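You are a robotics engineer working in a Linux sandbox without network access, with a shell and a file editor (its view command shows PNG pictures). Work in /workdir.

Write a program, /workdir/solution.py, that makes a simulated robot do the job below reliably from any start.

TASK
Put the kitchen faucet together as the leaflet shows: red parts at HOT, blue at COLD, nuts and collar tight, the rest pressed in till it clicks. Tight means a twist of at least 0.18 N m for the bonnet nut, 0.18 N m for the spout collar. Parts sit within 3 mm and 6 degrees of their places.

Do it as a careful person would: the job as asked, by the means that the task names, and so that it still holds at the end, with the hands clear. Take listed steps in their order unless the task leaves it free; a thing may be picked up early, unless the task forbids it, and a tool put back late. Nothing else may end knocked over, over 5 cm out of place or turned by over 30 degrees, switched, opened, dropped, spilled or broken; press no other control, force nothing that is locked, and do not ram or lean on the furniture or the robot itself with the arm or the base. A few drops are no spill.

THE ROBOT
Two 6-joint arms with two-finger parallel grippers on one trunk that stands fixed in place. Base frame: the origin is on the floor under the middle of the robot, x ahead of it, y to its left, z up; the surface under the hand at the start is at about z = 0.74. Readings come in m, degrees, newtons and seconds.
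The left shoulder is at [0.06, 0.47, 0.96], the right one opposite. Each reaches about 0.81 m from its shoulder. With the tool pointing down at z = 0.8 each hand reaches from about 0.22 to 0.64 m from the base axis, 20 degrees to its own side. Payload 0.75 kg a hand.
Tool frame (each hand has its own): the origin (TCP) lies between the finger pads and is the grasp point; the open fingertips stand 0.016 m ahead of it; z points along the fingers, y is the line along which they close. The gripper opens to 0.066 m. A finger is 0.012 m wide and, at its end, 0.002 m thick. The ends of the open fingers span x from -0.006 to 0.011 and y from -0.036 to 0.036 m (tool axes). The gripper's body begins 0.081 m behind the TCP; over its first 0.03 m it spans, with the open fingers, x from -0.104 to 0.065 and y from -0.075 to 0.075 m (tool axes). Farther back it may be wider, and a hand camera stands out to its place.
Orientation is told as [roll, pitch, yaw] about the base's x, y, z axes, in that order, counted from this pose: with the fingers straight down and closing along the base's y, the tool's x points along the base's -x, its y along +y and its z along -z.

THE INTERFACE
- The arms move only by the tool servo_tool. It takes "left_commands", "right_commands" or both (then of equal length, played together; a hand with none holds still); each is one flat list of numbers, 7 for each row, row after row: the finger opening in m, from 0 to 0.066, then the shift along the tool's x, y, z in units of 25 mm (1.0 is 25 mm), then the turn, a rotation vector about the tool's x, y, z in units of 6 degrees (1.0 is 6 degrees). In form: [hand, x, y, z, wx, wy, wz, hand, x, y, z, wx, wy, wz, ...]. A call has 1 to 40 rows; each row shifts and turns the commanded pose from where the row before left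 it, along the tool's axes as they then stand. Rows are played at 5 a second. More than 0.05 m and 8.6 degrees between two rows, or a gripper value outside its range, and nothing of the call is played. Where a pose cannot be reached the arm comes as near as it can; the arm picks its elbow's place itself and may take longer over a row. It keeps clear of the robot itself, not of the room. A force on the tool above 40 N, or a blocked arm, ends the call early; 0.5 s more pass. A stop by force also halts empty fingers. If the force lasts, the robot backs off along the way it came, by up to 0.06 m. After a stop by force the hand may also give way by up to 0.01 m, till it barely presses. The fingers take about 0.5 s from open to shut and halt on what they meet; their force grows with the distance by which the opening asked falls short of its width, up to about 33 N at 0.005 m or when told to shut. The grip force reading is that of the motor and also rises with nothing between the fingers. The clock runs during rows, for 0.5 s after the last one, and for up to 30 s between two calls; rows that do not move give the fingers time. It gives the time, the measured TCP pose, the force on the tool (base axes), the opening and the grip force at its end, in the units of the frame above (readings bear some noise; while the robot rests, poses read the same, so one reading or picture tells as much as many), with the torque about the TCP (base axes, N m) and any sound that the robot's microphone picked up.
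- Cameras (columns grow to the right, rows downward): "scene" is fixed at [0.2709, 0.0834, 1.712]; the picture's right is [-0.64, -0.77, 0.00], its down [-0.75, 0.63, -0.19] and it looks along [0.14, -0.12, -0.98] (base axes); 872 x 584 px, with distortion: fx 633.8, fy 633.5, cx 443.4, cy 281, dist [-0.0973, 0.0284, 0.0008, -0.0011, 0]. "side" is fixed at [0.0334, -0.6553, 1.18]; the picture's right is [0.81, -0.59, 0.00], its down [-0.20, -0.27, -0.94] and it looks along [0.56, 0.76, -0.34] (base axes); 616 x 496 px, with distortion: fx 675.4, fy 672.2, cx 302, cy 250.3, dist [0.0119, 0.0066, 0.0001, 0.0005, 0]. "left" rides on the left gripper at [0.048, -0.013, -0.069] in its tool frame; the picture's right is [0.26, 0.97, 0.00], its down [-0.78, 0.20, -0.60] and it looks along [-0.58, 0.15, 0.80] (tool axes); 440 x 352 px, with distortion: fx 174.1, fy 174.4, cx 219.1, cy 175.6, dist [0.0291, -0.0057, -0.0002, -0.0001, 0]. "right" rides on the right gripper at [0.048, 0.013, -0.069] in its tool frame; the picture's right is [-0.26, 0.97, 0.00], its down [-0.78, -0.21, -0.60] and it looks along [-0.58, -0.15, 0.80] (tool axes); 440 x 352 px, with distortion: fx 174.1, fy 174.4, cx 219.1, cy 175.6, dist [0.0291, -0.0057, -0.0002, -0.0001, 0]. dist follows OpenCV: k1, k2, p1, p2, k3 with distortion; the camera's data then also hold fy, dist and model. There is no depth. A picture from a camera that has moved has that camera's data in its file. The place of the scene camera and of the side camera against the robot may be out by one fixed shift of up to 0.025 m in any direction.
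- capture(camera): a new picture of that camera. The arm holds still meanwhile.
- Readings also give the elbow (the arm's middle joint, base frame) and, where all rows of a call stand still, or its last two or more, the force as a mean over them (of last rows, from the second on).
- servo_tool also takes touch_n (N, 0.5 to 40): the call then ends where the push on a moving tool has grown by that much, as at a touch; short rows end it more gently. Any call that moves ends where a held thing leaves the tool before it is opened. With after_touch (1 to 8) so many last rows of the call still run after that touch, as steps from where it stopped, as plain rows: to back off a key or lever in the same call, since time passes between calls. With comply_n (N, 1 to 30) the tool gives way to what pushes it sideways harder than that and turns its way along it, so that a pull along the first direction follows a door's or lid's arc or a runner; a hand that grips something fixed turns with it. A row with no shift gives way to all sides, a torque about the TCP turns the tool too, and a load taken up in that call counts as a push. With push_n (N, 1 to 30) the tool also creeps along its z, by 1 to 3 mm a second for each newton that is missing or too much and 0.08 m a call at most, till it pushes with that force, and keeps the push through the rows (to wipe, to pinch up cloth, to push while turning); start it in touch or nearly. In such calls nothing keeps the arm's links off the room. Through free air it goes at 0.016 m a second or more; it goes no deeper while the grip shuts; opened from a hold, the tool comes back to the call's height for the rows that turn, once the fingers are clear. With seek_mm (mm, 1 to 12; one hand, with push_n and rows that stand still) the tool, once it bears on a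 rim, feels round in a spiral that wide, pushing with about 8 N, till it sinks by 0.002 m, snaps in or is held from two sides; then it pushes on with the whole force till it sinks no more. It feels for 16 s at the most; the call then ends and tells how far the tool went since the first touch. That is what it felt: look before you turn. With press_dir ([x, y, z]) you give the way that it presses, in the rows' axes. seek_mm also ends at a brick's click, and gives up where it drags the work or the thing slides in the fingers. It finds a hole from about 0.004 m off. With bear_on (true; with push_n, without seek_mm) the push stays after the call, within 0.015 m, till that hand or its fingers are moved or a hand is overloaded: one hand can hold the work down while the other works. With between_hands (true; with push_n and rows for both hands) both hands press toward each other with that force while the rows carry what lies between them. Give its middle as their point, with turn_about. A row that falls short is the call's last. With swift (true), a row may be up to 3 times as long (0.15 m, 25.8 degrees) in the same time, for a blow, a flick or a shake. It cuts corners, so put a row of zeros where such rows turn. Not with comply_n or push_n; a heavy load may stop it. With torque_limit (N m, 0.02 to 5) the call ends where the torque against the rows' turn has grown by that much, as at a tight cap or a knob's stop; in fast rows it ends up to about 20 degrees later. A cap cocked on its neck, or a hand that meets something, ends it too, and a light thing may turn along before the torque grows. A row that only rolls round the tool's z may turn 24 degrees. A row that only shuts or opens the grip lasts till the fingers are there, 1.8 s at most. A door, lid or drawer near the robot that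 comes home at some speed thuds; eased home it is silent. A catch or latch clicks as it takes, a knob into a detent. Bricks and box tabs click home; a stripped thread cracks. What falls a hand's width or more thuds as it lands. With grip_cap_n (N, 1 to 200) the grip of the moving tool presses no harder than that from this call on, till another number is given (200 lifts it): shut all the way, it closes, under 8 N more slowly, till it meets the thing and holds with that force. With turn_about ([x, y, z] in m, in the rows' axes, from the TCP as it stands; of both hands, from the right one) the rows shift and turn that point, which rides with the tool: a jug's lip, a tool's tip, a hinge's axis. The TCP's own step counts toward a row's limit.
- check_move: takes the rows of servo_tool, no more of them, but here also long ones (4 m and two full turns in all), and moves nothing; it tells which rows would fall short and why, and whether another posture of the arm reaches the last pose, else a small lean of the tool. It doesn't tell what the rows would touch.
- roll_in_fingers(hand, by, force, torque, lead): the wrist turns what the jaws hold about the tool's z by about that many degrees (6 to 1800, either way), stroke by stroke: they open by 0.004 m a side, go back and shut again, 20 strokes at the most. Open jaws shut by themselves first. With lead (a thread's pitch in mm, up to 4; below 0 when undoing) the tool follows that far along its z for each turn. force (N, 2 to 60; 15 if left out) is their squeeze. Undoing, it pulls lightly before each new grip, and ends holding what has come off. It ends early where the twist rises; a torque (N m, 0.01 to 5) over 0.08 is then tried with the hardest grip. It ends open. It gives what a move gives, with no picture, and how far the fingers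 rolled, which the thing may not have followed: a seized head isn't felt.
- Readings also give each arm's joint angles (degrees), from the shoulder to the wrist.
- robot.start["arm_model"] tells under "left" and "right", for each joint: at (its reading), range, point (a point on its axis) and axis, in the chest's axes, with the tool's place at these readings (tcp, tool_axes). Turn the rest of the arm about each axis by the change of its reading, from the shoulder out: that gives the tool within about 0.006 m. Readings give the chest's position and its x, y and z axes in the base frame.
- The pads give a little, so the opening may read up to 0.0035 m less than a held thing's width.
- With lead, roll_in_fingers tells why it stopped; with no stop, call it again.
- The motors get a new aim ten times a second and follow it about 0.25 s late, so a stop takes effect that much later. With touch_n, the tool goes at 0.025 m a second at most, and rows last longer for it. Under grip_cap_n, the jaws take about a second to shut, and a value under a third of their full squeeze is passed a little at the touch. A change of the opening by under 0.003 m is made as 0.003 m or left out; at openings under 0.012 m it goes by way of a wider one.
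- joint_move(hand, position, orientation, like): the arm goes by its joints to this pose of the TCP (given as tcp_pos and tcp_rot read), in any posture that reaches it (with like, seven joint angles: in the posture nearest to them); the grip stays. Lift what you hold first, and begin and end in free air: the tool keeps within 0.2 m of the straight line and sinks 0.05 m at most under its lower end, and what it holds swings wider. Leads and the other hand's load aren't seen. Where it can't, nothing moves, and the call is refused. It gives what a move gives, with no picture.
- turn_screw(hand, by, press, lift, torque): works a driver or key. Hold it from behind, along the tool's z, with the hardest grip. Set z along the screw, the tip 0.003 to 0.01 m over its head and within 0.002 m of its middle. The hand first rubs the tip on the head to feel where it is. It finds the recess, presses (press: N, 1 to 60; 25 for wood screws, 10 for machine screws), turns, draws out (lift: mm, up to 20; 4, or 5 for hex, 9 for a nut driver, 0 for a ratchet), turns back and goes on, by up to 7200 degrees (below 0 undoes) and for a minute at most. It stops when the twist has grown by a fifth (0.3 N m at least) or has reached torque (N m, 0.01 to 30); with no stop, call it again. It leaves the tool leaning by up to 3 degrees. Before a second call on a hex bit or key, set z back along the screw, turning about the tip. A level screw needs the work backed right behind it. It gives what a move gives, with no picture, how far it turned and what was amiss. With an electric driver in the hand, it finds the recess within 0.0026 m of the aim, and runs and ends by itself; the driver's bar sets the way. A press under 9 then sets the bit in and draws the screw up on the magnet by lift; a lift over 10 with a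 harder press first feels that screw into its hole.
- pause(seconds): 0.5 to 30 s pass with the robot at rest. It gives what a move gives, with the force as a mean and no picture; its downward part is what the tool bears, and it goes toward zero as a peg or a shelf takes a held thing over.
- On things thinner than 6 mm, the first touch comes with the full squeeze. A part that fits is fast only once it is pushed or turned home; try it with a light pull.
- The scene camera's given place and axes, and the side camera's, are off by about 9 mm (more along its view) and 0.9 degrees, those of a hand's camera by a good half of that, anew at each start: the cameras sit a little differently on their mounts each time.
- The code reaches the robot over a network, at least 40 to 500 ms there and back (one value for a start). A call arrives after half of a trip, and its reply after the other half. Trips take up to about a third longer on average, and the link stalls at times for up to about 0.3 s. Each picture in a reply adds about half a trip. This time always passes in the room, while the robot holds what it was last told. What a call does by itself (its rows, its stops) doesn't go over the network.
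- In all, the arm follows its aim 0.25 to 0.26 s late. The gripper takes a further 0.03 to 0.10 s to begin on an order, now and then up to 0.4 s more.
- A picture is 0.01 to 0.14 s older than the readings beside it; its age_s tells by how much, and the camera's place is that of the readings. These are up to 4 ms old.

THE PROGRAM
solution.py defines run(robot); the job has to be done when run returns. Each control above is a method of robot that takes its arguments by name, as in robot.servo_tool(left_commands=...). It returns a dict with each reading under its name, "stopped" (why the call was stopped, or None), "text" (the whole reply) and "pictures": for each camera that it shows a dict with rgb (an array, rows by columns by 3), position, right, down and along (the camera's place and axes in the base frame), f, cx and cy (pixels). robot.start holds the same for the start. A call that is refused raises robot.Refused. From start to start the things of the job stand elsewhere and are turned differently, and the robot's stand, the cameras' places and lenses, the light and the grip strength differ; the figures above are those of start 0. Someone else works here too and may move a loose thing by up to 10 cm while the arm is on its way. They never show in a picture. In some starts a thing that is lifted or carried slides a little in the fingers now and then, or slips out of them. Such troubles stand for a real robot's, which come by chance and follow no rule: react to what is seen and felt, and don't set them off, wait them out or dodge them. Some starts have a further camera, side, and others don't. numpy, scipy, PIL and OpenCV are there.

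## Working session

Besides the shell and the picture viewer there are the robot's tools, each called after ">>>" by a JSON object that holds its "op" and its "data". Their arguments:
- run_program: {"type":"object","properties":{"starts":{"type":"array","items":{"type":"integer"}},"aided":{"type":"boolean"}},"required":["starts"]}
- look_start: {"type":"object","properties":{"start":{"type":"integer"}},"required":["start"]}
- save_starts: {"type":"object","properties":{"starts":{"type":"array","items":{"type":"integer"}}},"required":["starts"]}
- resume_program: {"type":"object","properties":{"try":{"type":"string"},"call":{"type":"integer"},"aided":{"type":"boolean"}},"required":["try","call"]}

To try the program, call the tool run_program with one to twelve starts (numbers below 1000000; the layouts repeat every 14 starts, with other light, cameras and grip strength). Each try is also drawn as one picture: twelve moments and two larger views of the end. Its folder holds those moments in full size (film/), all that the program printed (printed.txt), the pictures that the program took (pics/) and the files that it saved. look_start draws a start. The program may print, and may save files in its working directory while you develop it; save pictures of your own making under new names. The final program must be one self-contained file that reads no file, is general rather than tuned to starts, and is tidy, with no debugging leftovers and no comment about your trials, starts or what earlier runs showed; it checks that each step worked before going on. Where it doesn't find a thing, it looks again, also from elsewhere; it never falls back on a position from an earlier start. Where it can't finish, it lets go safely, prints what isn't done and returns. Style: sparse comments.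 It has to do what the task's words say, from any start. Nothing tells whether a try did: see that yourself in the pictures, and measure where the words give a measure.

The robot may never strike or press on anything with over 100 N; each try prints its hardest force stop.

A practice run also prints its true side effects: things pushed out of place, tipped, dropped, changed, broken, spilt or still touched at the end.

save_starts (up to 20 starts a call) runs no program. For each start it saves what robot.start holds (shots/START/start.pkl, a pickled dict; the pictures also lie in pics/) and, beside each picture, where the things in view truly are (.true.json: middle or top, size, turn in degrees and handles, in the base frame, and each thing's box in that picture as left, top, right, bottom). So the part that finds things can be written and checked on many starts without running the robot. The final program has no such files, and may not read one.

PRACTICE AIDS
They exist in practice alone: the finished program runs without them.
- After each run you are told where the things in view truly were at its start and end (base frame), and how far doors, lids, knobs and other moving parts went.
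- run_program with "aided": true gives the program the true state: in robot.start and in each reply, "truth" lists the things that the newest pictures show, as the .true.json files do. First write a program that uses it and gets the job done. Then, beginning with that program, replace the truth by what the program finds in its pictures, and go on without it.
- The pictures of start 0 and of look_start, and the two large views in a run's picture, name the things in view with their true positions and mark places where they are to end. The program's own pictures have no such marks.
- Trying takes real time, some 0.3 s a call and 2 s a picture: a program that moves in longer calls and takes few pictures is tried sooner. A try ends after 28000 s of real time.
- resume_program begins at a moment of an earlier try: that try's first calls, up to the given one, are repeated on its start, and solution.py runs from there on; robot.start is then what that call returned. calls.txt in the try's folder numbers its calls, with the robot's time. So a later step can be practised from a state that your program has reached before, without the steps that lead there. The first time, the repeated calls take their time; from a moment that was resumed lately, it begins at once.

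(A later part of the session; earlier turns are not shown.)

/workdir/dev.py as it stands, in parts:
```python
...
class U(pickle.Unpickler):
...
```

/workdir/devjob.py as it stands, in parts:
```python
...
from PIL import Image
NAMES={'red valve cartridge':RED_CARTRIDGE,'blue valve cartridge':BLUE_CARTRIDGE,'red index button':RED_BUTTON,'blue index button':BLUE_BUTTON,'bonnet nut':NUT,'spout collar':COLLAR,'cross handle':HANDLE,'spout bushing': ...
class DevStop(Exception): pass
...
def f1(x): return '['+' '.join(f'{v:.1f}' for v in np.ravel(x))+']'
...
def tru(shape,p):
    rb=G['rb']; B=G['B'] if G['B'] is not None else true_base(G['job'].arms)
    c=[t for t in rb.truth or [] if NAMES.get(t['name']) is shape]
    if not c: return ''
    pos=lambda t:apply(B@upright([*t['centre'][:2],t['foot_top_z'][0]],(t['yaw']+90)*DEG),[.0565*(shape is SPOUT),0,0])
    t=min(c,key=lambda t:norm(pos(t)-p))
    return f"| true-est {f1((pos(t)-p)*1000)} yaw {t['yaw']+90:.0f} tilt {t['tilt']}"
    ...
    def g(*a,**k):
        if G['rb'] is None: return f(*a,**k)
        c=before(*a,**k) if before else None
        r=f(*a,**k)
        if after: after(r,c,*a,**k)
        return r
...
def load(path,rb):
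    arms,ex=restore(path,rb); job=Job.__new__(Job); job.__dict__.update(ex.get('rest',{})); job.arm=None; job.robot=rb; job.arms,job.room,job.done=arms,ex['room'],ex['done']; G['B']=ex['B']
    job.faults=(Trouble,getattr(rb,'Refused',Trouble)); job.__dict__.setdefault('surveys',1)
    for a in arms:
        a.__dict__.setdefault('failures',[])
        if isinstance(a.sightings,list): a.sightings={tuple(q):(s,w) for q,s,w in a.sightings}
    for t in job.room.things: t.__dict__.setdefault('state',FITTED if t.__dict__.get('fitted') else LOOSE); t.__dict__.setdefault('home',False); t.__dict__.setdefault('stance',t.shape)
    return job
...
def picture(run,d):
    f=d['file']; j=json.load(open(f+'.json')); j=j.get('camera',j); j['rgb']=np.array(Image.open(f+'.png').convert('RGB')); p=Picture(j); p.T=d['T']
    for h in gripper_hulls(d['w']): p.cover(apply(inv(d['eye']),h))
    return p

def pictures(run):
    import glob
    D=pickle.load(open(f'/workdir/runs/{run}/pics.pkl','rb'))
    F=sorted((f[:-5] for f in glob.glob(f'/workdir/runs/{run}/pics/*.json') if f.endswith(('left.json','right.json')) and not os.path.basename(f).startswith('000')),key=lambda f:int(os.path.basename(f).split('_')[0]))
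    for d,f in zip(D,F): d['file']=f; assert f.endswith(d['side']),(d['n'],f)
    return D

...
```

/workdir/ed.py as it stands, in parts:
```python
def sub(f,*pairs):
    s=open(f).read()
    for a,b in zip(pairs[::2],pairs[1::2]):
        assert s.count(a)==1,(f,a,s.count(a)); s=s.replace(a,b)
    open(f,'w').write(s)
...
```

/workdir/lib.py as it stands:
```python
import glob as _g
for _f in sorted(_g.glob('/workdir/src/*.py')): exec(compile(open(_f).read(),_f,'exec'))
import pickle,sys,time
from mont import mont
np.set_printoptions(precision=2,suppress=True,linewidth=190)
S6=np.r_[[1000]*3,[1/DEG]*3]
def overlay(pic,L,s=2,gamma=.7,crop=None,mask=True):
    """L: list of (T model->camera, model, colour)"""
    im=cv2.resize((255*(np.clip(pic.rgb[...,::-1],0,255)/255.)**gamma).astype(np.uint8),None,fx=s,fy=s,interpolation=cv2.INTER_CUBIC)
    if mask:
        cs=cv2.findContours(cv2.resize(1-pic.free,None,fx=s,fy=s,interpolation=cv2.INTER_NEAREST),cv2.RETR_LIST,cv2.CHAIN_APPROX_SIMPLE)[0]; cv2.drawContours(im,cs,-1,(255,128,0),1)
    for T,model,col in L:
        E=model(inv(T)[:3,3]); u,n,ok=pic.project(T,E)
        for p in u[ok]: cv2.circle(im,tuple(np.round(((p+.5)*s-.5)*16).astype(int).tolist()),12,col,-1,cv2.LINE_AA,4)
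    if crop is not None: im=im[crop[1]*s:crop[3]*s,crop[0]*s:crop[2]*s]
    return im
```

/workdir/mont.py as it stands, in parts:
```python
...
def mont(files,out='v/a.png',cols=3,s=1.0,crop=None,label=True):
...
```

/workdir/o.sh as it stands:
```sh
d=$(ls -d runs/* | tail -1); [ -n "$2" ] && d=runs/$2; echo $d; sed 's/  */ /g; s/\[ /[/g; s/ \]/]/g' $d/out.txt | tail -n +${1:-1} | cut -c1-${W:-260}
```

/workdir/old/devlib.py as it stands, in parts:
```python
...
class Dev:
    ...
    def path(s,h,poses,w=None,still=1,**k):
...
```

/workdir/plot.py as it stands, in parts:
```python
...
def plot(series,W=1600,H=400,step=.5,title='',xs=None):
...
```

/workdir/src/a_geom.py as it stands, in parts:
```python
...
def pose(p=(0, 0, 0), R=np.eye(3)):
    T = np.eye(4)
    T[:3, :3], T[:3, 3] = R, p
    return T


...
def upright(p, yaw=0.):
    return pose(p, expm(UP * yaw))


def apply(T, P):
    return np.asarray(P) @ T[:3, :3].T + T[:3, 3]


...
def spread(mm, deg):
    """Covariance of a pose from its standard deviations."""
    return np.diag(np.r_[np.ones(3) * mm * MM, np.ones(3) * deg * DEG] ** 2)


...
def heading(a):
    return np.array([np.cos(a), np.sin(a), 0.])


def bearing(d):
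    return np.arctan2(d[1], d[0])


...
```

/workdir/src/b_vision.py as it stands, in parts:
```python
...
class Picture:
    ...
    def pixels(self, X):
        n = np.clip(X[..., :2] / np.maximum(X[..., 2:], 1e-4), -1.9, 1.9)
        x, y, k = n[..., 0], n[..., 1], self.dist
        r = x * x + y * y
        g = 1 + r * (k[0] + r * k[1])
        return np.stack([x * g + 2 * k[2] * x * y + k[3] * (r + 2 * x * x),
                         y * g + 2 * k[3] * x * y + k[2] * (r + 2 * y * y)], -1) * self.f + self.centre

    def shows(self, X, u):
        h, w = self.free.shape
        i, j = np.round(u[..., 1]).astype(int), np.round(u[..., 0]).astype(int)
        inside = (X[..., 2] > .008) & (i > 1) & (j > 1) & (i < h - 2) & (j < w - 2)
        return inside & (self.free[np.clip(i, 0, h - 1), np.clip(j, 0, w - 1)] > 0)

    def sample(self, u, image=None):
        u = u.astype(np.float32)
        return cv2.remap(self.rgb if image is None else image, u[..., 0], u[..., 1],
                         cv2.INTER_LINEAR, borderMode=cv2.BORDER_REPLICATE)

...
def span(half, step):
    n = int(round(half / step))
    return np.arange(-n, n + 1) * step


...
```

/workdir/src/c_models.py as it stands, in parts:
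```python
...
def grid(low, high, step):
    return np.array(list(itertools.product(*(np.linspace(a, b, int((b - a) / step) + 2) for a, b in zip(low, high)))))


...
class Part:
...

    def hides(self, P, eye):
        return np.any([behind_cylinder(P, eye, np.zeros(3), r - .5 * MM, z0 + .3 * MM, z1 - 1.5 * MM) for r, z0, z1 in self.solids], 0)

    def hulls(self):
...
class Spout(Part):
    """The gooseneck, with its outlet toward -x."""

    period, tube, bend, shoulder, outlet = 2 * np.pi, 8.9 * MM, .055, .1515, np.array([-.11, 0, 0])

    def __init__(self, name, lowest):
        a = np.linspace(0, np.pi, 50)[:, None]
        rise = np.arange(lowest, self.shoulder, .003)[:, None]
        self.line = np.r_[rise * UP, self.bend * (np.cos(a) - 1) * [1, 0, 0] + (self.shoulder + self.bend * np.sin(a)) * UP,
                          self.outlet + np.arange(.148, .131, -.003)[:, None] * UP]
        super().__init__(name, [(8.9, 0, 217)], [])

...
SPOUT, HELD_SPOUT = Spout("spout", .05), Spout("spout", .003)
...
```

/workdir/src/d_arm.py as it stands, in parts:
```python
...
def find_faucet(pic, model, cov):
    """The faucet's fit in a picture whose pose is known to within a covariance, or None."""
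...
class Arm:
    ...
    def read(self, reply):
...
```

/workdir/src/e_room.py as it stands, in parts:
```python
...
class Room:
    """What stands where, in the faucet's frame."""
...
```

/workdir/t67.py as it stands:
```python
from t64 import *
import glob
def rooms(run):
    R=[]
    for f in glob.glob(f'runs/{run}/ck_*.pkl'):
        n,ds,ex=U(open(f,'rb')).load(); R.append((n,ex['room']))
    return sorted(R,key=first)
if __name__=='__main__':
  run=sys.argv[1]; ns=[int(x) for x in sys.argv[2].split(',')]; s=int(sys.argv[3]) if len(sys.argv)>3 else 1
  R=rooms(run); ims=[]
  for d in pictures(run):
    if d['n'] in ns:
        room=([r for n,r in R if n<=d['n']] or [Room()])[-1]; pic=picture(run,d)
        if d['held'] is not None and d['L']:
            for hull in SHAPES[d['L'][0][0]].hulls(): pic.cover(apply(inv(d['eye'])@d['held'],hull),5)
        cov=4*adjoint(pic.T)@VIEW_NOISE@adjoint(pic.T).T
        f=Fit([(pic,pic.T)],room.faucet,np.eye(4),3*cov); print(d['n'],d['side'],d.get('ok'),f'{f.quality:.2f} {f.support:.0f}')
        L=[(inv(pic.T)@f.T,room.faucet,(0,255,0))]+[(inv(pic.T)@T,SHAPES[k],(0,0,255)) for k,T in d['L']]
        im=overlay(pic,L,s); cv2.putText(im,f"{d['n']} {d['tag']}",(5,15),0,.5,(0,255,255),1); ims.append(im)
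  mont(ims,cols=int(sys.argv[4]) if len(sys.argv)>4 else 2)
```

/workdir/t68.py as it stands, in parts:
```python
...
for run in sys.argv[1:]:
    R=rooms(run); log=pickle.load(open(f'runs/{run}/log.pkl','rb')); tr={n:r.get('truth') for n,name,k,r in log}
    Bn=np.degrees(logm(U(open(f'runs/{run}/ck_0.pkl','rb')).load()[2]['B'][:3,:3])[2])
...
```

```bash
cd /workdir && cat > t75.py <<'E'
from t67 import *
def spout_views(run):
    """list of (n, own dict, watcher pic, scene pic, est T, true T)"""
    R=rooms(run); log=pickle.load(open(f'runs/{run}/log.pkl','rb')); tr={n:r.get('truth') for n,name,k,r in log}
    B=U(open(sorted(glob.glob(f'runs/{run}/ck_*.pkl'))[0],'rb')).load()[2]['B']; D=pictures(run); out=[]
    F=sorted(glob.glob(f'runs/{run}/pics/*_scene.json'),key=lambda f:int(os.path.basename(f).split('_')[0]))
    for i,d in enumerate(D):
        if d['tag']=='inspect' and d['held'] is None and d['L']:
            room=([r for n,r in R if n<=d['n']] or [Room()])[-1]; pic=picture(run,d); T=d['L'][0][1]
            k=int(os.path.basename(d['file']).split('_')[0]); f=f'runs/{run}/pics/{k+1:03d}_scene'; sc=None
            if os.path.exists(f+'.json'):
                j=json.load(open(f+'.json')); j=j.get('camera',j); j['rgb']=np.array(Image.open(f+'.png').convert('RGB')); sc=Picture(j); sc.T=B@sc.T
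                fit=find_faucet(sc,room.faucet,spread(20,1.2))
                if fit: sc.T=inv(fit.T)@sc.T; sc.fit=fit
                else: sc=None
            t=[t for t in tr[d['n']] if t['name']=='gooseneck spout'][0]
            Tt=B@upright([*t['centre'][:2],t['foot_top_z'][0]],(t['yaw']+90)*DEG)@pose([.055,0,0])
            out.append((d['n'],D[i-1],pic,sc,T,Tt,t))
    return out
if __name__=='__main__':
    run=sys.argv[1]; ims=[]; ns=[int(x) for x in sys.argv[2].split(',')]
    for n,own,pic,sc,T,Tt,t in spout_views(run):
        print(n,'err',f1((T[:3,3]-Tt[:3,3])*1000),'scene',sc and (round(sc.fit.quality,2),round(sc.fit.support)))
        for name,V in(('watch',[(pic,pic.T)]),('scene',[(sc,sc.T)]),('own',[(picture(run,own),own['T'])])):
            fs=[Fit(V,HELD_SPOUT,pose(z*UP)@Tt,spread([2,2,.1],[1.5,1.5,4]),(3,2,1.5,1.5)) for z in span(.02,.004)]
            print('   ',name,f1([f.score for f in fs]))
        if n in ns:
            for p in (pic,sc,picture(run,own)):
                u=p.pixels(apply(inv(p.T)@T,[[-.055,0,.15]]))[0].astype(int); c=[max(u[0]-90,0),max(u[1]-90,0)]; c+=[c[0]+180,c[1]+180]
                ims.append(overlay(p,[(inv(p.T)@T,HELD_SPOUT,(0,0,255))],3,crop=c,mask=False))
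    mont(ims,cols=3)
E
rm -f v/*.png; python t75.py 037_start84 656,664
```

```text
Traceback (most recent call last):
  File "/workdir/t75.py", line 22, in <module>
    for n,own,pic,sc,T,Tt,t in spout_views(run):
                               ~~~~~~~~~~~^^^^^
  File "/workdir/t75.py", line 5, in spout_views
    B=U(open(sorted(glob.glob(f'runs/{run}/ck_*.pkl'))[0],'rb')).load()[2]['B']; D=pictures(run); out=[]
                                                                                   ~~~~~~~~^^^^^
  File "/workdir/devjob.py", line 154, in pictures
    for d,f in zip(D,F): d['file']=f; assert f.endswith(d['side']),(d['n'],f)
                                             ~~~~~~~~~~^^^^^^^^^^^
AssertionError: (584, '/workdir/runs/037_start84/pics/628_right')
```

View /workdir/v/a.png

```text
The path /workdir/v/a.png does not exist. Please provide a valid path.
```

```bash
cd /workdir && python - <<'E'
import pickle,glob,os
D=pickle.load(open('runs/037_start84/pics.pkl','rb'))
print(len(D),[(d['n'],d['side'][0]) for d in D])
F=sorted(glob.glob('runs/037_start84/pics/*.json')); print(len(F),[os.path.basename(f)[:5] for f in F])
E
tail -n +555 runs/037_start84/calls.txt | head -12 | cut -c1-150
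```

```text
48 [(562, 'r'), (564, 'r'), (567, 'r'), (573, 'r'), (575, 'r'), (584, 'l'), (587, 'l'), (590, 'l'), (595, 'l'), (597, 'l'), (606, 'r'), (609, 'l'), (611, 'l'), (613, 'l'), (615, 'l'), (617, 'l'), (619, 'l'), (621, 'l'), (623, 'l'), (626, 'r'), (628, 'r'), (630, 'r'), (632, 'r'), (634, 'r'), (636, 'r'), (638, 'r'), (640, 'r'), (642, 'r'), (644, 'r'), (646, 'r'), (652, 'r'), (655, 'r'), (656, 'l'), (663, 'r'), (664, 'l'), (671, 'r'), (672, 'l'), (678, 'r'), (679, 'l'), (691, 'r'), (692, 'l'), (697, 'r'), (698, 'l'), (705, 'r'), (706, 'l'), (712, 'r'), (713, 'l'), (727, 'r')]
60 ['612_r', '614_r', '616_r', '619_r', '626_r', '628_r', '637_l', '640_l', '643_l', '648_l', '650_l', '660_r', '663_l', '665_l', '667_l', '669_l', '671_l', '674_l', '676_l', '678_l', '681_r', '683_r', '685_r', '687_r', '689_r', '691_r', '693_r', '695_r', '698_r', '700_r', '702_r', '708_r', '711_r', '712_l', '713_s', '719_r', '720_l', '721_s', '727_r', '728_l', '729_s', '734_r', '735_l', '736_s', '747_r', '748_l', '749_s', '753_r', '754_l', '755_s', '761_r', '762_l', '763_s', '768_r', '769_l', '770_s', '783_r', '786_s', '787_l', '788_r']
555 1088.1 s servo_tool
556 1090.2 s servo_tool
557 1091.8 s servo_tool
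558 1093.4 s servo_tool
559 1095.7 s servo_tool
560 1095.9 s capture
561 1101.5 s servo_tool
562 1101.8 s capture
563 1103.7 s servo_tool
564 1104.0 s capture
565 1106.3 s servo_tool
566 1107.5 s servo_tool
```

```bash
cd /workdir && python - <<'E'
s=open('devjob.py').read()
s=s.replace("    for d,f in zip(D,F): d['file']=f; assert","    if not glob.glob(f'/workdir/runs/{run}/pics/000*'): F=F[1:]\n    for d,f in zip(D,F): d['file']=f; assert")
open('devjob.py','w').write(s)
E
rm -f v/*.png; python t75.py 037_start84 656,664
```

```text
656 err [-1.2 -2.8 -0.8] scene (np.float64(0.55), 412)
    watch [41.1 51.8 53.0 51.8 49.4 59.1 53.4 45.6 45.2 48.7 46.9]
    scene [59.4 58.4 44.6 39.8 43.2 39.9 38.4 30.6 41.2 43.4 39.7]
    own [32.1 32.5 31.6 40.8 41.2 41.5 39.0 40.2 35.6 37.8 33.5]
664 err [-1.0 -2.0 -12.3] scene (np.float64(0.58), 433)
    watch [39.8 46.6 55.1 37.4 43.9 50.0 55.1 46.7 43.2 46.4 41.6]
    scene [49.0 49.9 46.4 41.9 36.5 41.3 40.1 37.1 41.7 41.7 31.7]
    own [32.4 34.7 34.9 36.8 44.3 40.7 15.7 40.9 35.2 36.8 38.9]
672 err [-0.9 0.2 -15.9] scene (np.float64(0.55), 407)
    watch [58.7 56.7 58.8 53.2 49.6 58.7 53.8 45.5 44.9 50.6 43.9]
    scene [68.2 66.9 60.4 47.4 50.2 46.3 43.9 42.8 37.3 38.9 39.2]
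    own [19.1 20.4 19.0 35.3 20.2 18.9 19.8 19.7 18.2 18.1 17.0]
679 err [-1.2 -0.6 -1.5] scene (np.float64(0.56), 419)
    watch [52.0 54.4 61.5 62.9 48.1 61.9 58.8 49.5 39.6 47.0 45.5]
    scene [53.3 48.1 47.9 54.7 55.0 40.4 36.8 40.8 47.9 46.5 47.1]
    own [31.7 31.2 32.8 35.2 37.4 36.9 39.9 34.3 33.7 34.3 31.0]
692 err [-0.7 1.8 -12.2] scene (np.float64(0.55), 405)
    watch [41.1 40.3 42.7 47.8 45.7 62.4 49.6 49.2 29.6 25.7 32.9]
    scene [56.7 65.2 69.0 67.5 66.2 66.1 65.0 57.9 50.0 52.6 47.7]
    own [14.3 16.5 21.3 16.5 25.9 27.4 20.2 25.4 25.9 21.3 27.9]
698 err [-0.6 -0.5 4.9] scene (np.float64(0.52), 387)
    watch [36.7 45.9 48.6 45.2 49.2 45.1 48.6 45.7 33.8 36.5 36.0]
    scene [61.2 70.1 72.0 70.9 73.4 67.3 59.1 41.9 41.9 42.6 40.7]
    own [19.3 19.6 22.6 24.9 25.6 16.9 25.4 26.6 16.0 27.6 27.2]
706 err [-1.2 2.6 2.8] scene (np.float64(0.52), 389)
    watch [42.5 44.7 51.5 53.3 63.6 68.9 46.8 50.6 25.8 32.6 27.1]
    scene [44.6 46.2 36.9 38.1 35.0 41.7 40.0 41.9 41.7 36.4 37.4]
    own [10.5 13.2 12.4 11.1 12.7 16.6 11.3 12.5 15.4 12.8 12.0]
713 err [-0.1 0.3 -2.3] scene (np.float64(0.54), 403)
    watch [42.6 38.3 37.4 44.5 54.2 61.2 46.5 47.4 33.3 42.4 38.9]
    scene [43.7 53.5 53.1 54.1 51.4 51.2 44.6 49.7 47.9 49.5 52.3]
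    own [16.1 15.2 17.9 21.6 24.5 23.2 25.5 23.2 22.7 26.6 25.3]
```

View /workdir/v/a.png

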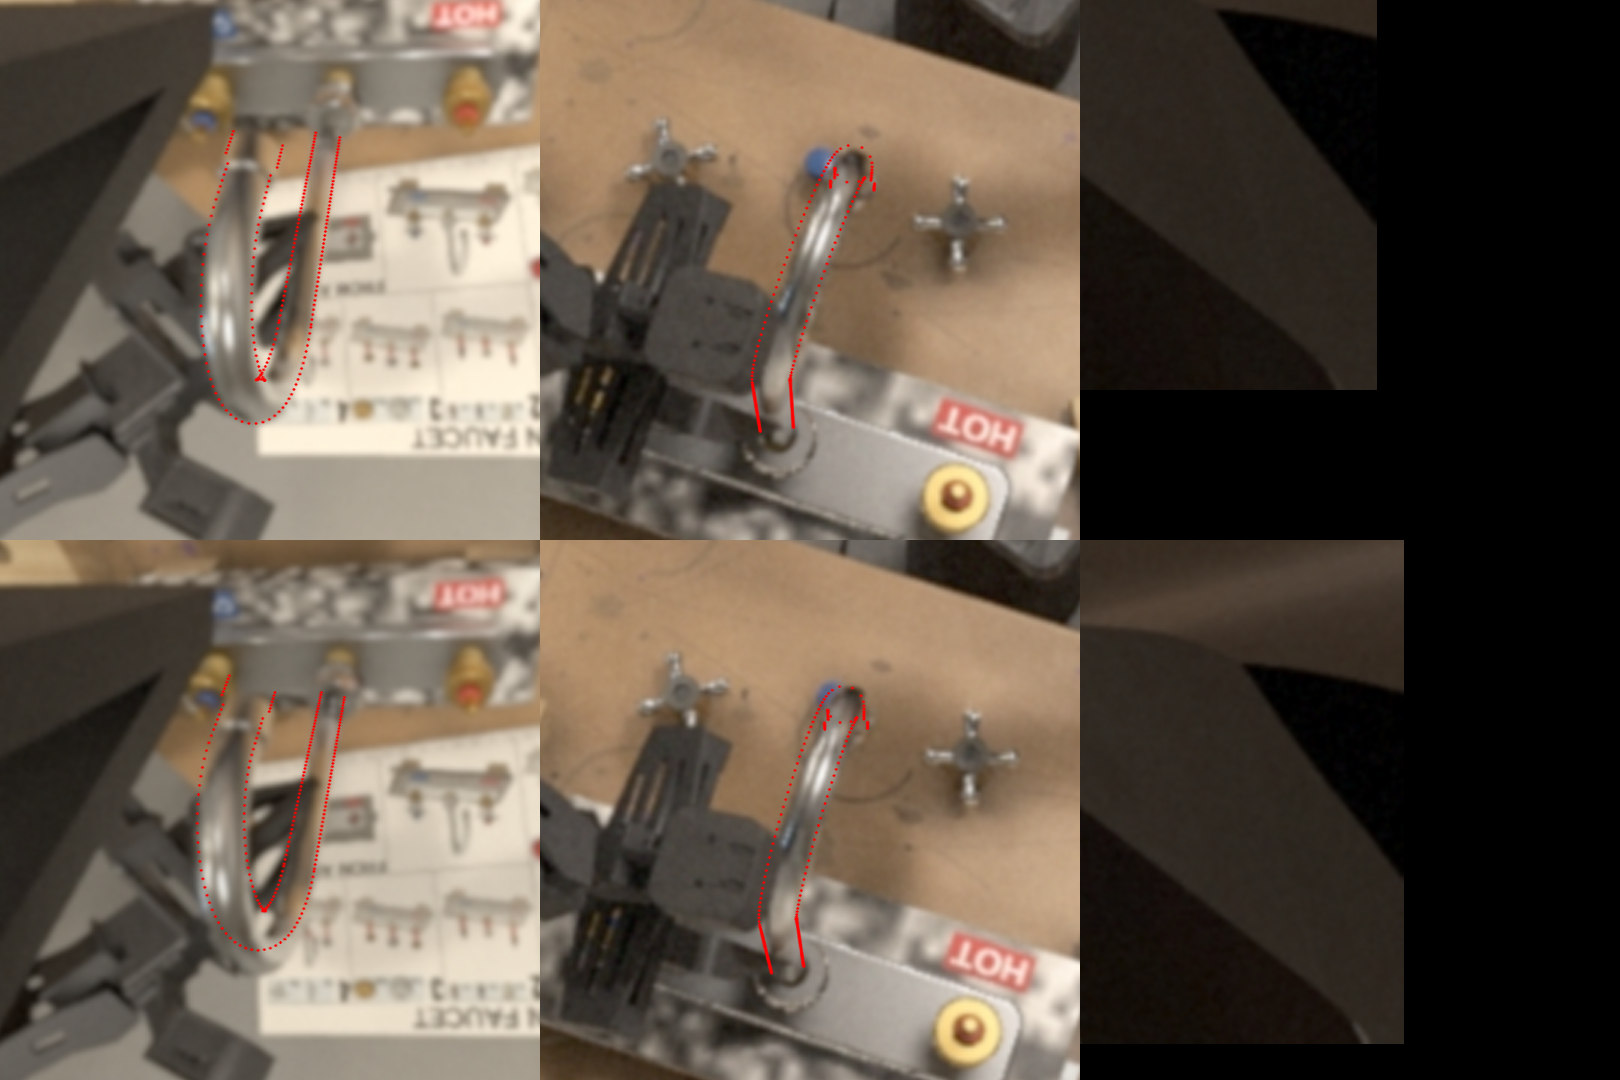

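```bash
cd /workdir && W=200 sh o.sh 1 035_start78 | grep -v "way \|TRUTH" | cut -d' ' -f1,3- | awk '$1>=690 && $1<=759'; rm -f v/*.png; cat > t76.py <<'E'
from t75 import *
ims=[]
for a in sys.argv[1:]:
    run,ns=a.split(':'); ns=[int(x) for x in ns.split(',')]
    for n,own,pic,sc,T,Tt,t in spout_views(run):
        if n in ns:
            p=picture(run,own); u=p.pixels(apply(inv(p.T)@Tt,[[0,0,.02]]))[0].astype(int); c=[max(u[0]-50,0),max(u[1]-50,0)]; c+=[c[0]+100,c[1]+100]
            ims.append(overlay(p,[],4,crop=c,mask=False)); ims.append(overlay(p,[(inv(p.T)@Tt,HELD_SPOUT,(0,0,255))],4,crop=c))
mont(ims,cols=4)
E
python t76.py 037_start84:656,664,679,713
```

```text
691 locate reg- q 0.53 s 45 alt [] d [-0.5 -1.2 -0.3] | true-est [-0.7 1.5 0.4] yaw -4 tilt 1
694 grip r F[4.7 1.7 -0.1] Mz -0.04 w 17.0 33.2 
698 inspect reg[0.2 0.0 0.1] q 0.55 s 52 d [-1.2 0.3 1.4 0.2 -0.0 -0.1] w 17.0 foot[-11.7 -142.3 -32.8] tilt[-1.3 0.5] yaw -3.1 | true-est [-0.2 3.9 -11.2] yaw -2 tilt 1
702 inspect reg[-0.0 0.1 -0.0] q 0.55 s 176 d [-2.0 -0.3 1.1 6.7 -0.3 6.5] w 17.0 foot[-0.4 0.9 27.6] tilt[-0.1 0.5] yaw -9.4 | true-est [2.3 1.1 -10.6] yaw 1 tilt 1
709 inspect reg[-0.2 0.2 0.0] q 0.54 s 169 d [1.6 -0.4 0.7 -2.2 -0.8 -1.2] w 17.0 foot[-1.1 -1.1 14.8] tilt[1.0 -0.3] yaw 3.0 | true-est [3.0 0.8 -7.8] yaw 11 tilt 0
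716 inspect-SLID reg[-0.2 0.1 0.0] q 0.52 s 170 d [18.7 0.0 20.6 1.1 0.6 0.1] w 17.0 foot[0.3 -0.1 -9.4] tilt[-0.4 0.7] yaw -0.9 | true-est [1.0 2.0 19.4] yaw 8 tilt 1
723 inspect reg[-0.1 0.1 0.0] q 0.53 s 172 d [-1.0 0.0 -1.1 0.9 -0.3 0.4] w 17.0 foot[1.0 -0.3 21.7] tilt[-0.6 -0.1] yaw -0.7 | true-est [0.2 0.1 17.3] yaw 9 tilt 0
724 push 0 r F[-3.3 -2.0 -1.0] Mz -0.08 w 17.0 foot[1.2 1.6 14.0] tilt[-0.5 -0.2] yaw 0.2 
725 push 3 r F[0.9 1.0 0.4] Mz 0.01 w 17.0 foot[0.6 0.4 11.1] tilt[0.1 0.2] yaw 0.4 
726 push 0 r F[8.9 6.6 2.9] Mz -0.09 w 17.3 foot[-1.0 9.1 -4.8] tilt[-0.6 -1.6] yaw 0.2 
728 inspect-SLID reg[-0.2 0.0 0.0] q 0.65 s 207 d [-10.3 0.6 -12.8 -7.2 7.4 -4.5] w 17.3 foot[-1.6 -3.4 12.4] tilt[-0.2 5.8] yaw 8.5 | true-est [1.8 11.3 0.6] yaw 9 tilt 6
735 inspect reg[-0.1 0.1 -0.0] q 0.60 s 193 d [0.2 0.1 -0.5 -0.2 0.5 -0.4] w 17.0 foot[0.9 -1.6 -23.7] tilt[-0.9 0.7] yaw 0.6 | true-est [-0.0 1.6 0.7] yaw 1 tilt 1
741 inspect reg[-0.1 0.1 0.0] q 0.57 s 185 d [0.4 -0.1 0.2 0.6 0.1 -0.1] w 17.0 foot[0.4 -1.3 -26.7] tilt[-0.4 0.8] yaw -0.5 | true-est [1.5 1.3 2.7] yaw 0 tilt 1
747 inspect reg[-0.1 0.1 0.0] q 0.57 s 186 d [0.1 0.1 -0.0 -0.3 0.5 -0.3] w 17.0 foot[0.1 -1.3 -20.4] tilt[-0.4 0.8] yaw -0.0 | true-est [1.8 1.2 1.4] yaw 0 tilt 0
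752 push 4 r F[-2.7 -1.7 2.9] Mz -0.11 w 17.0 foot[-0.9 -1.7 -27.2] tilt[-0.0 0.4] yaw 0.4 
753 push 8 r F[2.3 1.4 9.2] Mz 0.08 w 17.0 foot[-0.7 -1.0 -27.4] tilt[0.0 -0.0] yaw 0.2 
754 push 12 r F[3.8 2.0 12.7] Mz 0.09 w 17.0 foot[-0.7 -0.8 -27.4] tilt[0.1 -0.1] yaw 0.1 
755 push 16 r F[5.2 3.3 16.3] Mz 0.21 w 17.0 foot[-0.7 -0.4 -28.2] tilt[0.2 -0.1] yaw 0.0 snap
756 push 0 r F[2.5 -1.6 2.9] Mz 0.23 w 17.0 foot[-0.5 -0.4 -28.5] tilt[0.3 -0.1] yaw -0.0 
759 CHECK spout reg[0.1 -0.2 -0.2] rise -2.5 q 0.62 yaw 0.9 | true-est [1.9 -0.0 0.0] yaw 0 tilt 0
759 STEP 7 cross handle cpu 124
759 pick left cross handle [-164.9 49.8 740.0] az 45 lean 28 strain 2.2
```

View /workdir/v/a.png

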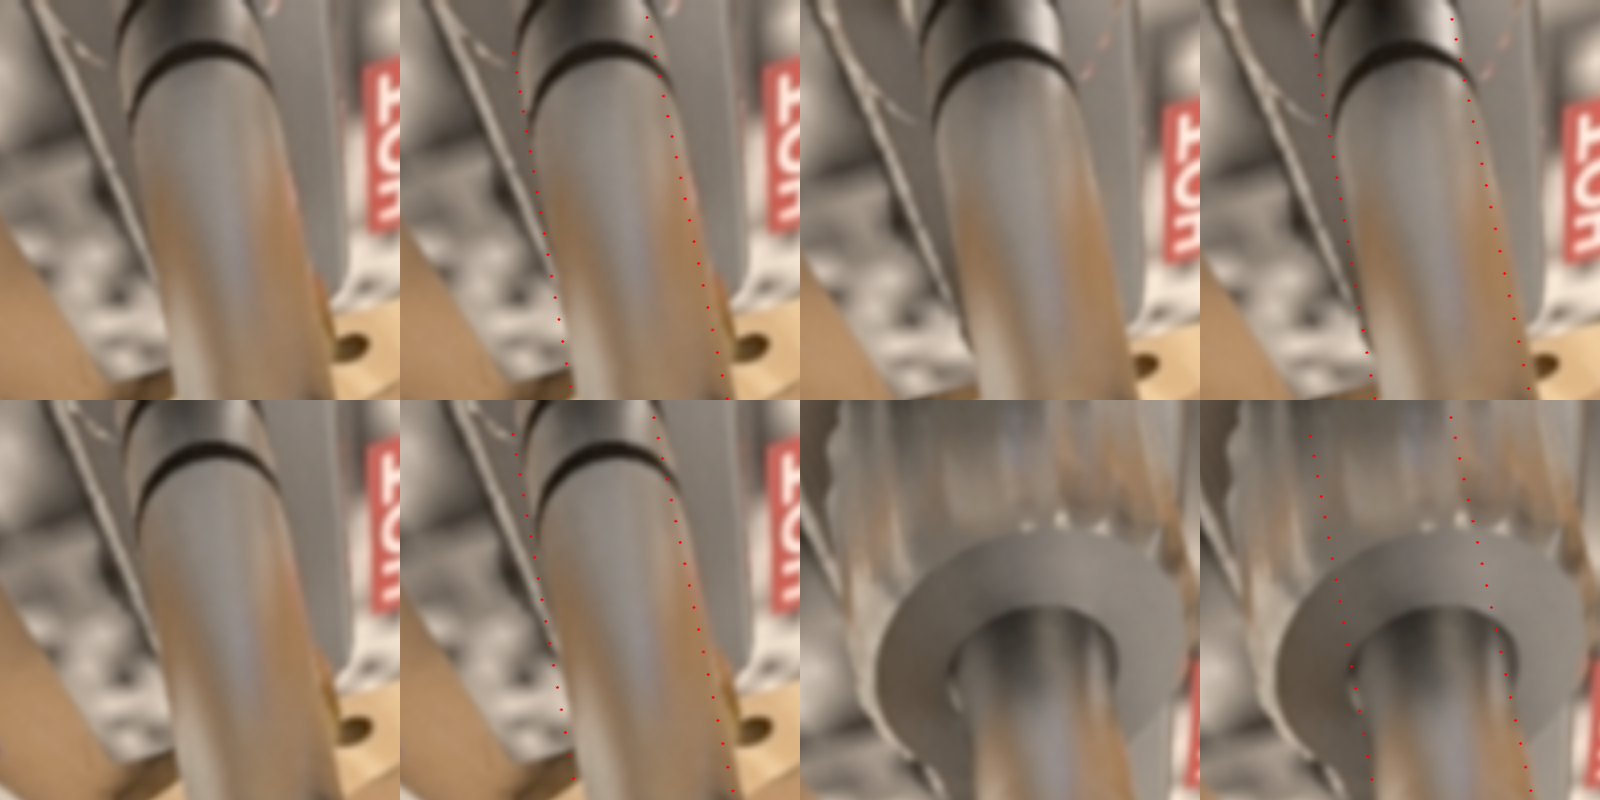

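```bash
cd /workdir && cat > t77.py <<'E'
from devjob import *
import glob
import matplotlib; matplotlib.use('Agg'); import matplotlib.pyplot as plt
def own_views(run):
    log=pickle.load(open(f'runs/{run}/log.pkl','rb')); tr={n:r.get('truth') for n,name,k,r in log}
    B=U(open(sorted(glob.glob(f'runs/{run}/ck_*.pkl'))[0],'rb')).load()[2]['B']
    for d in pictures(run):
        if d['tag']=='inspect' and d['held'] is not None and d['L'] and 'SPOUT' in d['L'][0][0]:
            t=[t for t in tr[d['n']] if t['name']=='gooseneck spout']
            if t: yield d,picture(run,d),d['L'][0][1],t[0]
if __name__=='__main__':
    fig,ax=plt.subplots(figsize=(14,7)); ims=[]
    for run in sys.argv[1:]:
        for d,p,T,t in own_views(run):
            if t['foot_top_z'][0]>.85 and t['tilt']<=1:
                T=T.copy(); T[2,3]=t['foot_top_z'][0]; eye=apply(inv(T),p.T[:3,3]); zs=np.arange(-.004,.04,.0002); o=heading(bearing(eye))
                X=apply(inv(p.T)@T,o*.0089+zs[:,None]*UP); u=p.pixels(X); v=p.sample(u[None])[0].mean(1); ax.plot(zs*1000,v,lw=.8)
                if len(ims)<6 and d['n']%3==0: ims.append(overlay(p,[(inv(p.T)@T,HELD_SPOUT,(0,0,255))],3,crop=[120,0,300,200]))
                break
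    ax.set_xticks(range(-4,41,2)); ax.grid(); fig.savefig('v/b.png'); mont(ims,cols=3)
E
rm -f v/*.png; python t77.py 037_start84 035_start7{5,6,7} 035_start8{0,1,2,3,4,5,6}
```

```text
Traceback (most recent call last):
  File "/workdir/t77.py", line 3, in <module>
    import matplotlib; matplotlib.use('Agg'); import matplotlib.pyplot as plt
    ^^^^^^^^^^^^^^^^^
ModuleNotFoundError: No module named 'matplotlib'
```

View /workdir/v/b.png

```text
The path /workdir/v/b.png does not exist. Please provide a valid path.
```

View /workdir/v/a.png

```text
The path /workdir/v/a.png does not exist. Please provide a valid path.
```

```bash
cd /workdir && cat > t77.py <<'E'
from devjob import *
import glob
def own_views(run):
    log=pickle.load(open(f'runs/{run}/log.pkl','rb')); tr={n:r.get('truth') for n,name,k,r in log}
    for d in pictures(run):
        if d['tag']=='inspect' and d['held'] is not None and d['L'] and 'SPOUT' in d['L'][0][0]:
            t=[t for t in tr[d['n']] if t['name']=='gooseneck spout']
            if t: yield d,picture(run,d),d['L'][0][1],t[0]
if __name__=='__main__':
    ims=[]; rows=[]
    for run in sys.argv[1:]:
        for d,p,T,t in own_views(run):
            if t['foot_top_z'][0]>.85 and t['tilt']<=1:
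                T=T.copy(); T[2,3]=t['foot_top_z'][0]; eye=apply(inv(T),p.T[:3,3]); zs=np.arange(-.004,.04,.0002); o=heading(bearing(eye))
                X=apply(inv(p.T)@T,o*.0089+zs[:,None]*UP); u=p.pixels(X); v=p.sample(u[None])[0].mean(1); g=np.gradient(np.log(v+10))
                pk=[(round(zs[i]*1000,1),int(g[i]*100)) for i in range(1,len(g)-1) if abs(g[i])>.04 and abs(g[i])>=abs(g[i-1]) and abs(g[i])>abs(g[i+1])]
                print(run,d['n'],[(float(a),b) for a,b in pk],f1(eye*1000))
                if len(ims)<6: ims.append(overlay(p,[(inv(p.T)@T,HELD_SPOUT,(0,0,255))],3,crop=[150,0,300,170]))
                break
    mont(ims,cols=3)
E
rm -f v/*.png; python t77.py 037_start84 035_start7{5,6,7} 035_start8{0,1,2,3,4,5,6}
```

```text
037_start84 663 [(19.2, -9), (21.2, 18)] [-3.9 -73.4 103.3]
035_start75 673 [(10.4, 7), (11.0, 7), (18.6, -14), (20.4, 22)] [-11.8 -86.6 117.1]
035_start76 666 [(1.6, 5), (5.6, -4), (7.6, -6), (8.2, -5), (11.8, 4), (12.4, 5), (15.6, 4), (18.4, -17), (19.6, 20), (20.0, 21)] [-37.7 -90.4 105.2]
035_start77 644 [(7.8, -5), (10.2, 10), (17.8, -14), (20.0, 23)] [-4.4 -85.7 110.4]
035_start80 777 [(2.4, -6), (8.2, -5), (10.4, 13), (18.6, -19), (20.2, 23)] [-4.8 -88.9 108.2]
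035_start81 671 [(9.0, -5), (11.4, 14), (19.4, -14), (21.0, 21), (21.4, 22)] [-10.4 -87.4 109.8]
035_start82 742 [(-2.2, 4), (-1.6, 7), (1.4, -16), (7.4, -9), (9.8, 15), (17.8, -21), (19.0, 24), (19.6, 30)] [-27.7 -89.9 111.2]
035_start83 741 [(3.4, -4), (10.0, -10), (11.2, 6), (11.8, 16), (19.8, -18), (20.4, -20), (22.0, 26)] [-38.4 -84.8 108.5]
035_start84 661 [(18.8, -18), (20.8, 24)] [-4.0 -75.3 106.6]
035_start85 661 [(-2.2, 10), (8.2, -21), (9.8, 18), (18.0, -18), (19.6, 23)] [-10.4 -91.4 113.5]
035_start86 816 [(1.4, -13), (2.2, -7), (7.0, -4), (10.2, 5), (17.6, -12), (18.8, 5), (19.4, 16), (20.0, 17)] [-11.5 -90.5 115.9]
```

View /workdir/v/a.png

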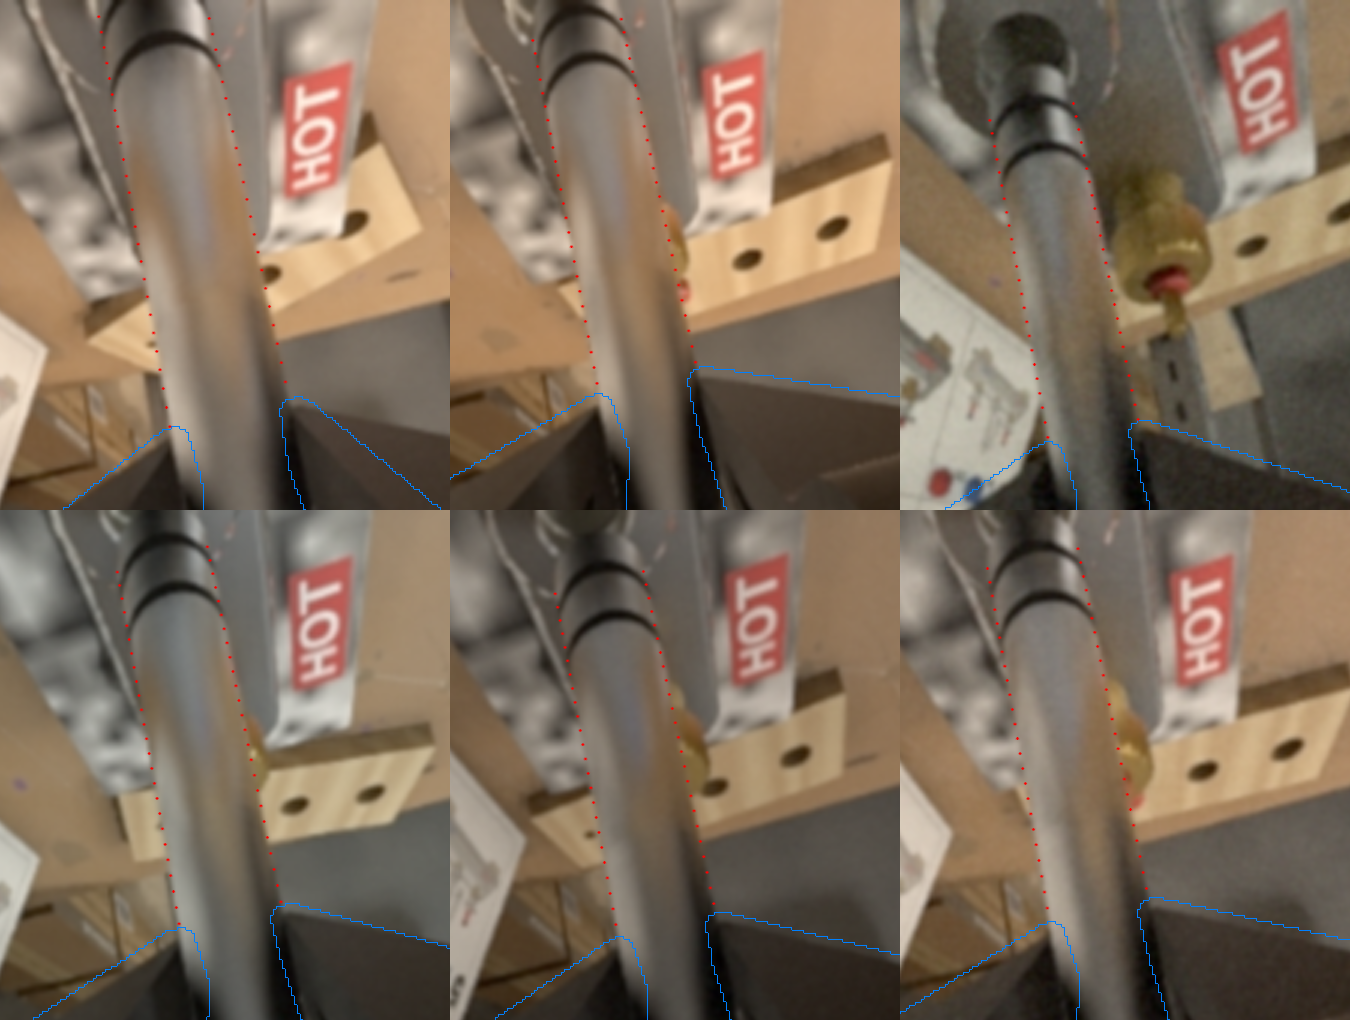

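```bash
cd /workdir && cat ed.py && cp -r src old/src_037 && python - <<'E'
from ed import *
sub('src/c_models.py','''    def hides(self, P, eye):
        return np.zeros(len(P), bool)
''','''    def slip(self, pic, T):
        """How far up from a pose, in the camera's frame, the upper O-ring puts the spout. Unseen, it's below the picture."""
        z = np.arange(-.03, .05, .0005)
        near = np.array([heading(bearing(inv(T)[:3, 3]) + a) for a in span(.6, .3)])
        X = apply(T, self.tube * near[:, None] + z[:, None] * UP)
        u = pic.pixels(X)
        shown, light = pic.shows(X, u)[2], np.log(pic.sample(u).mean((0, 2)) + 10)
        step = (np.roll(light, -2) - np.roll(light, 2)) * shown
        edges = z[2:-2][(step > np.maximum(np.roll(step, -1), .3))[2:-2] & (step >= np.roll(step, 1))[2:-2]]
        return (edges.max() if len(edges) else z[shown.argmax()] - .005) - self.seal

    def hides(self, P, eye):
        return np.zeros(len(P), bool)
''')
sub('src/c_models.py','''    period, tube, bend, shoulder, outlet = 2 * np.pi, 8.9 * MM, .055, .1515, np.array([-.11, 0, 0])''','''    period, tube, seal, bend, shoulder, outlet = 2 * np.pi, .0089, .0203, .055, .1515, np.array([-.11, 0, 0])''')
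E
cat > t78.py <<'E'
from t77 import *
for run in sys.argv[1:]:
    o=[]
    for d,p,T,t in own_views(run):
        if not (abs(T[1,3])<.03 and t['foot_top_z'][0]<.835):
            s=SPOUT.slip(p,inv(p.T)@T); o.append(f"{d['n']}: {(T[2,3]-t['foot_top_z'][0])*1000:.1f}>{(T[2,3]+s-t['foot_top_z'][0])*1000:.1f}")
    print(run,'  '.join(o))
E
python t78.py 037_start84 035_start7{5,6,7,8} 035_start8{0,1,2,3,4,5,6} 033_start74 034_start65
```

```text
def sub(f,*pairs):
    s=open(f).read()
    for a,b in zip(pairs[::2],pairs[1::2]):
        assert s.count(a)==1,(f,a,s.count(a)); s=s.replace(a,b)
    open(f,'w').write(s)
def between(f,a,b,new):
    s=open(f).read(); assert s.count(a)==1,(a,s.count(a)); i=s.index(a); j=s.index(b,i+1) if b else len(s); open(f,'w').write(s[:i]+new+s[j:])
037_start84 652: -1.6>1.1  655: -0.8>0.4  663: -13.3>0.9  671: -15.9>-1.2  678: -1.5>0.2
035_start75 670: -0.9>2.8  673: -2.3>0.4  678: -2.3>0.9  684: -2.4>0.3
035_start76 656: -2.0>0.2  659: -1.9>0.3  666: -2.4>-0.2  672: -2.6>0.1
035_start77 641: -2.3>1.9  644: -1.7>-0.5  651: -1.5>0.2  657: -0.7>0.5  660: -0.9>-0.2
035_start78 698: 11.2>5.4  701: 10.6>1.3  708: 7.8>1.0  715: -19.4>1.3  722: -17.3>0.9  727: -0.6>1.6
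035_start80 774: -1.8>1.4  777: -2.3>0.4  784: -2.2>0.5
035_start81 668: -0.8>3.4  671: -2.6>1.1  678: -4.0>0.2  685: -3.8>0.4  691: -3.0>0.7
035_start82 739: -2.8>1.4  742: -1.6>-0.4  749: -1.6>-0.4
035_start83 738: -3.2>1.5  741: -1.8>1.9  748: -2.9>0.3  754: -2.9>-0.2
035_start84 658: -1.0>3.2  661: -1.9>0.8  668: -2.3>-1.1  672: -3.3>-2.6
035_start85 658: -1.9>3.3  661: -2.5>-0.3  667: -2.2>0.0
035_start86 813: -2.2>3.0  816: -0.1>-0.4  823: 4.3>-2.0  830: 2.6>-1.2  836: 5.0>-0.3
033_start74 
034_start65 736: -2.3>1.9  739: -2.5>1.7  744: -2.8>0.9
```

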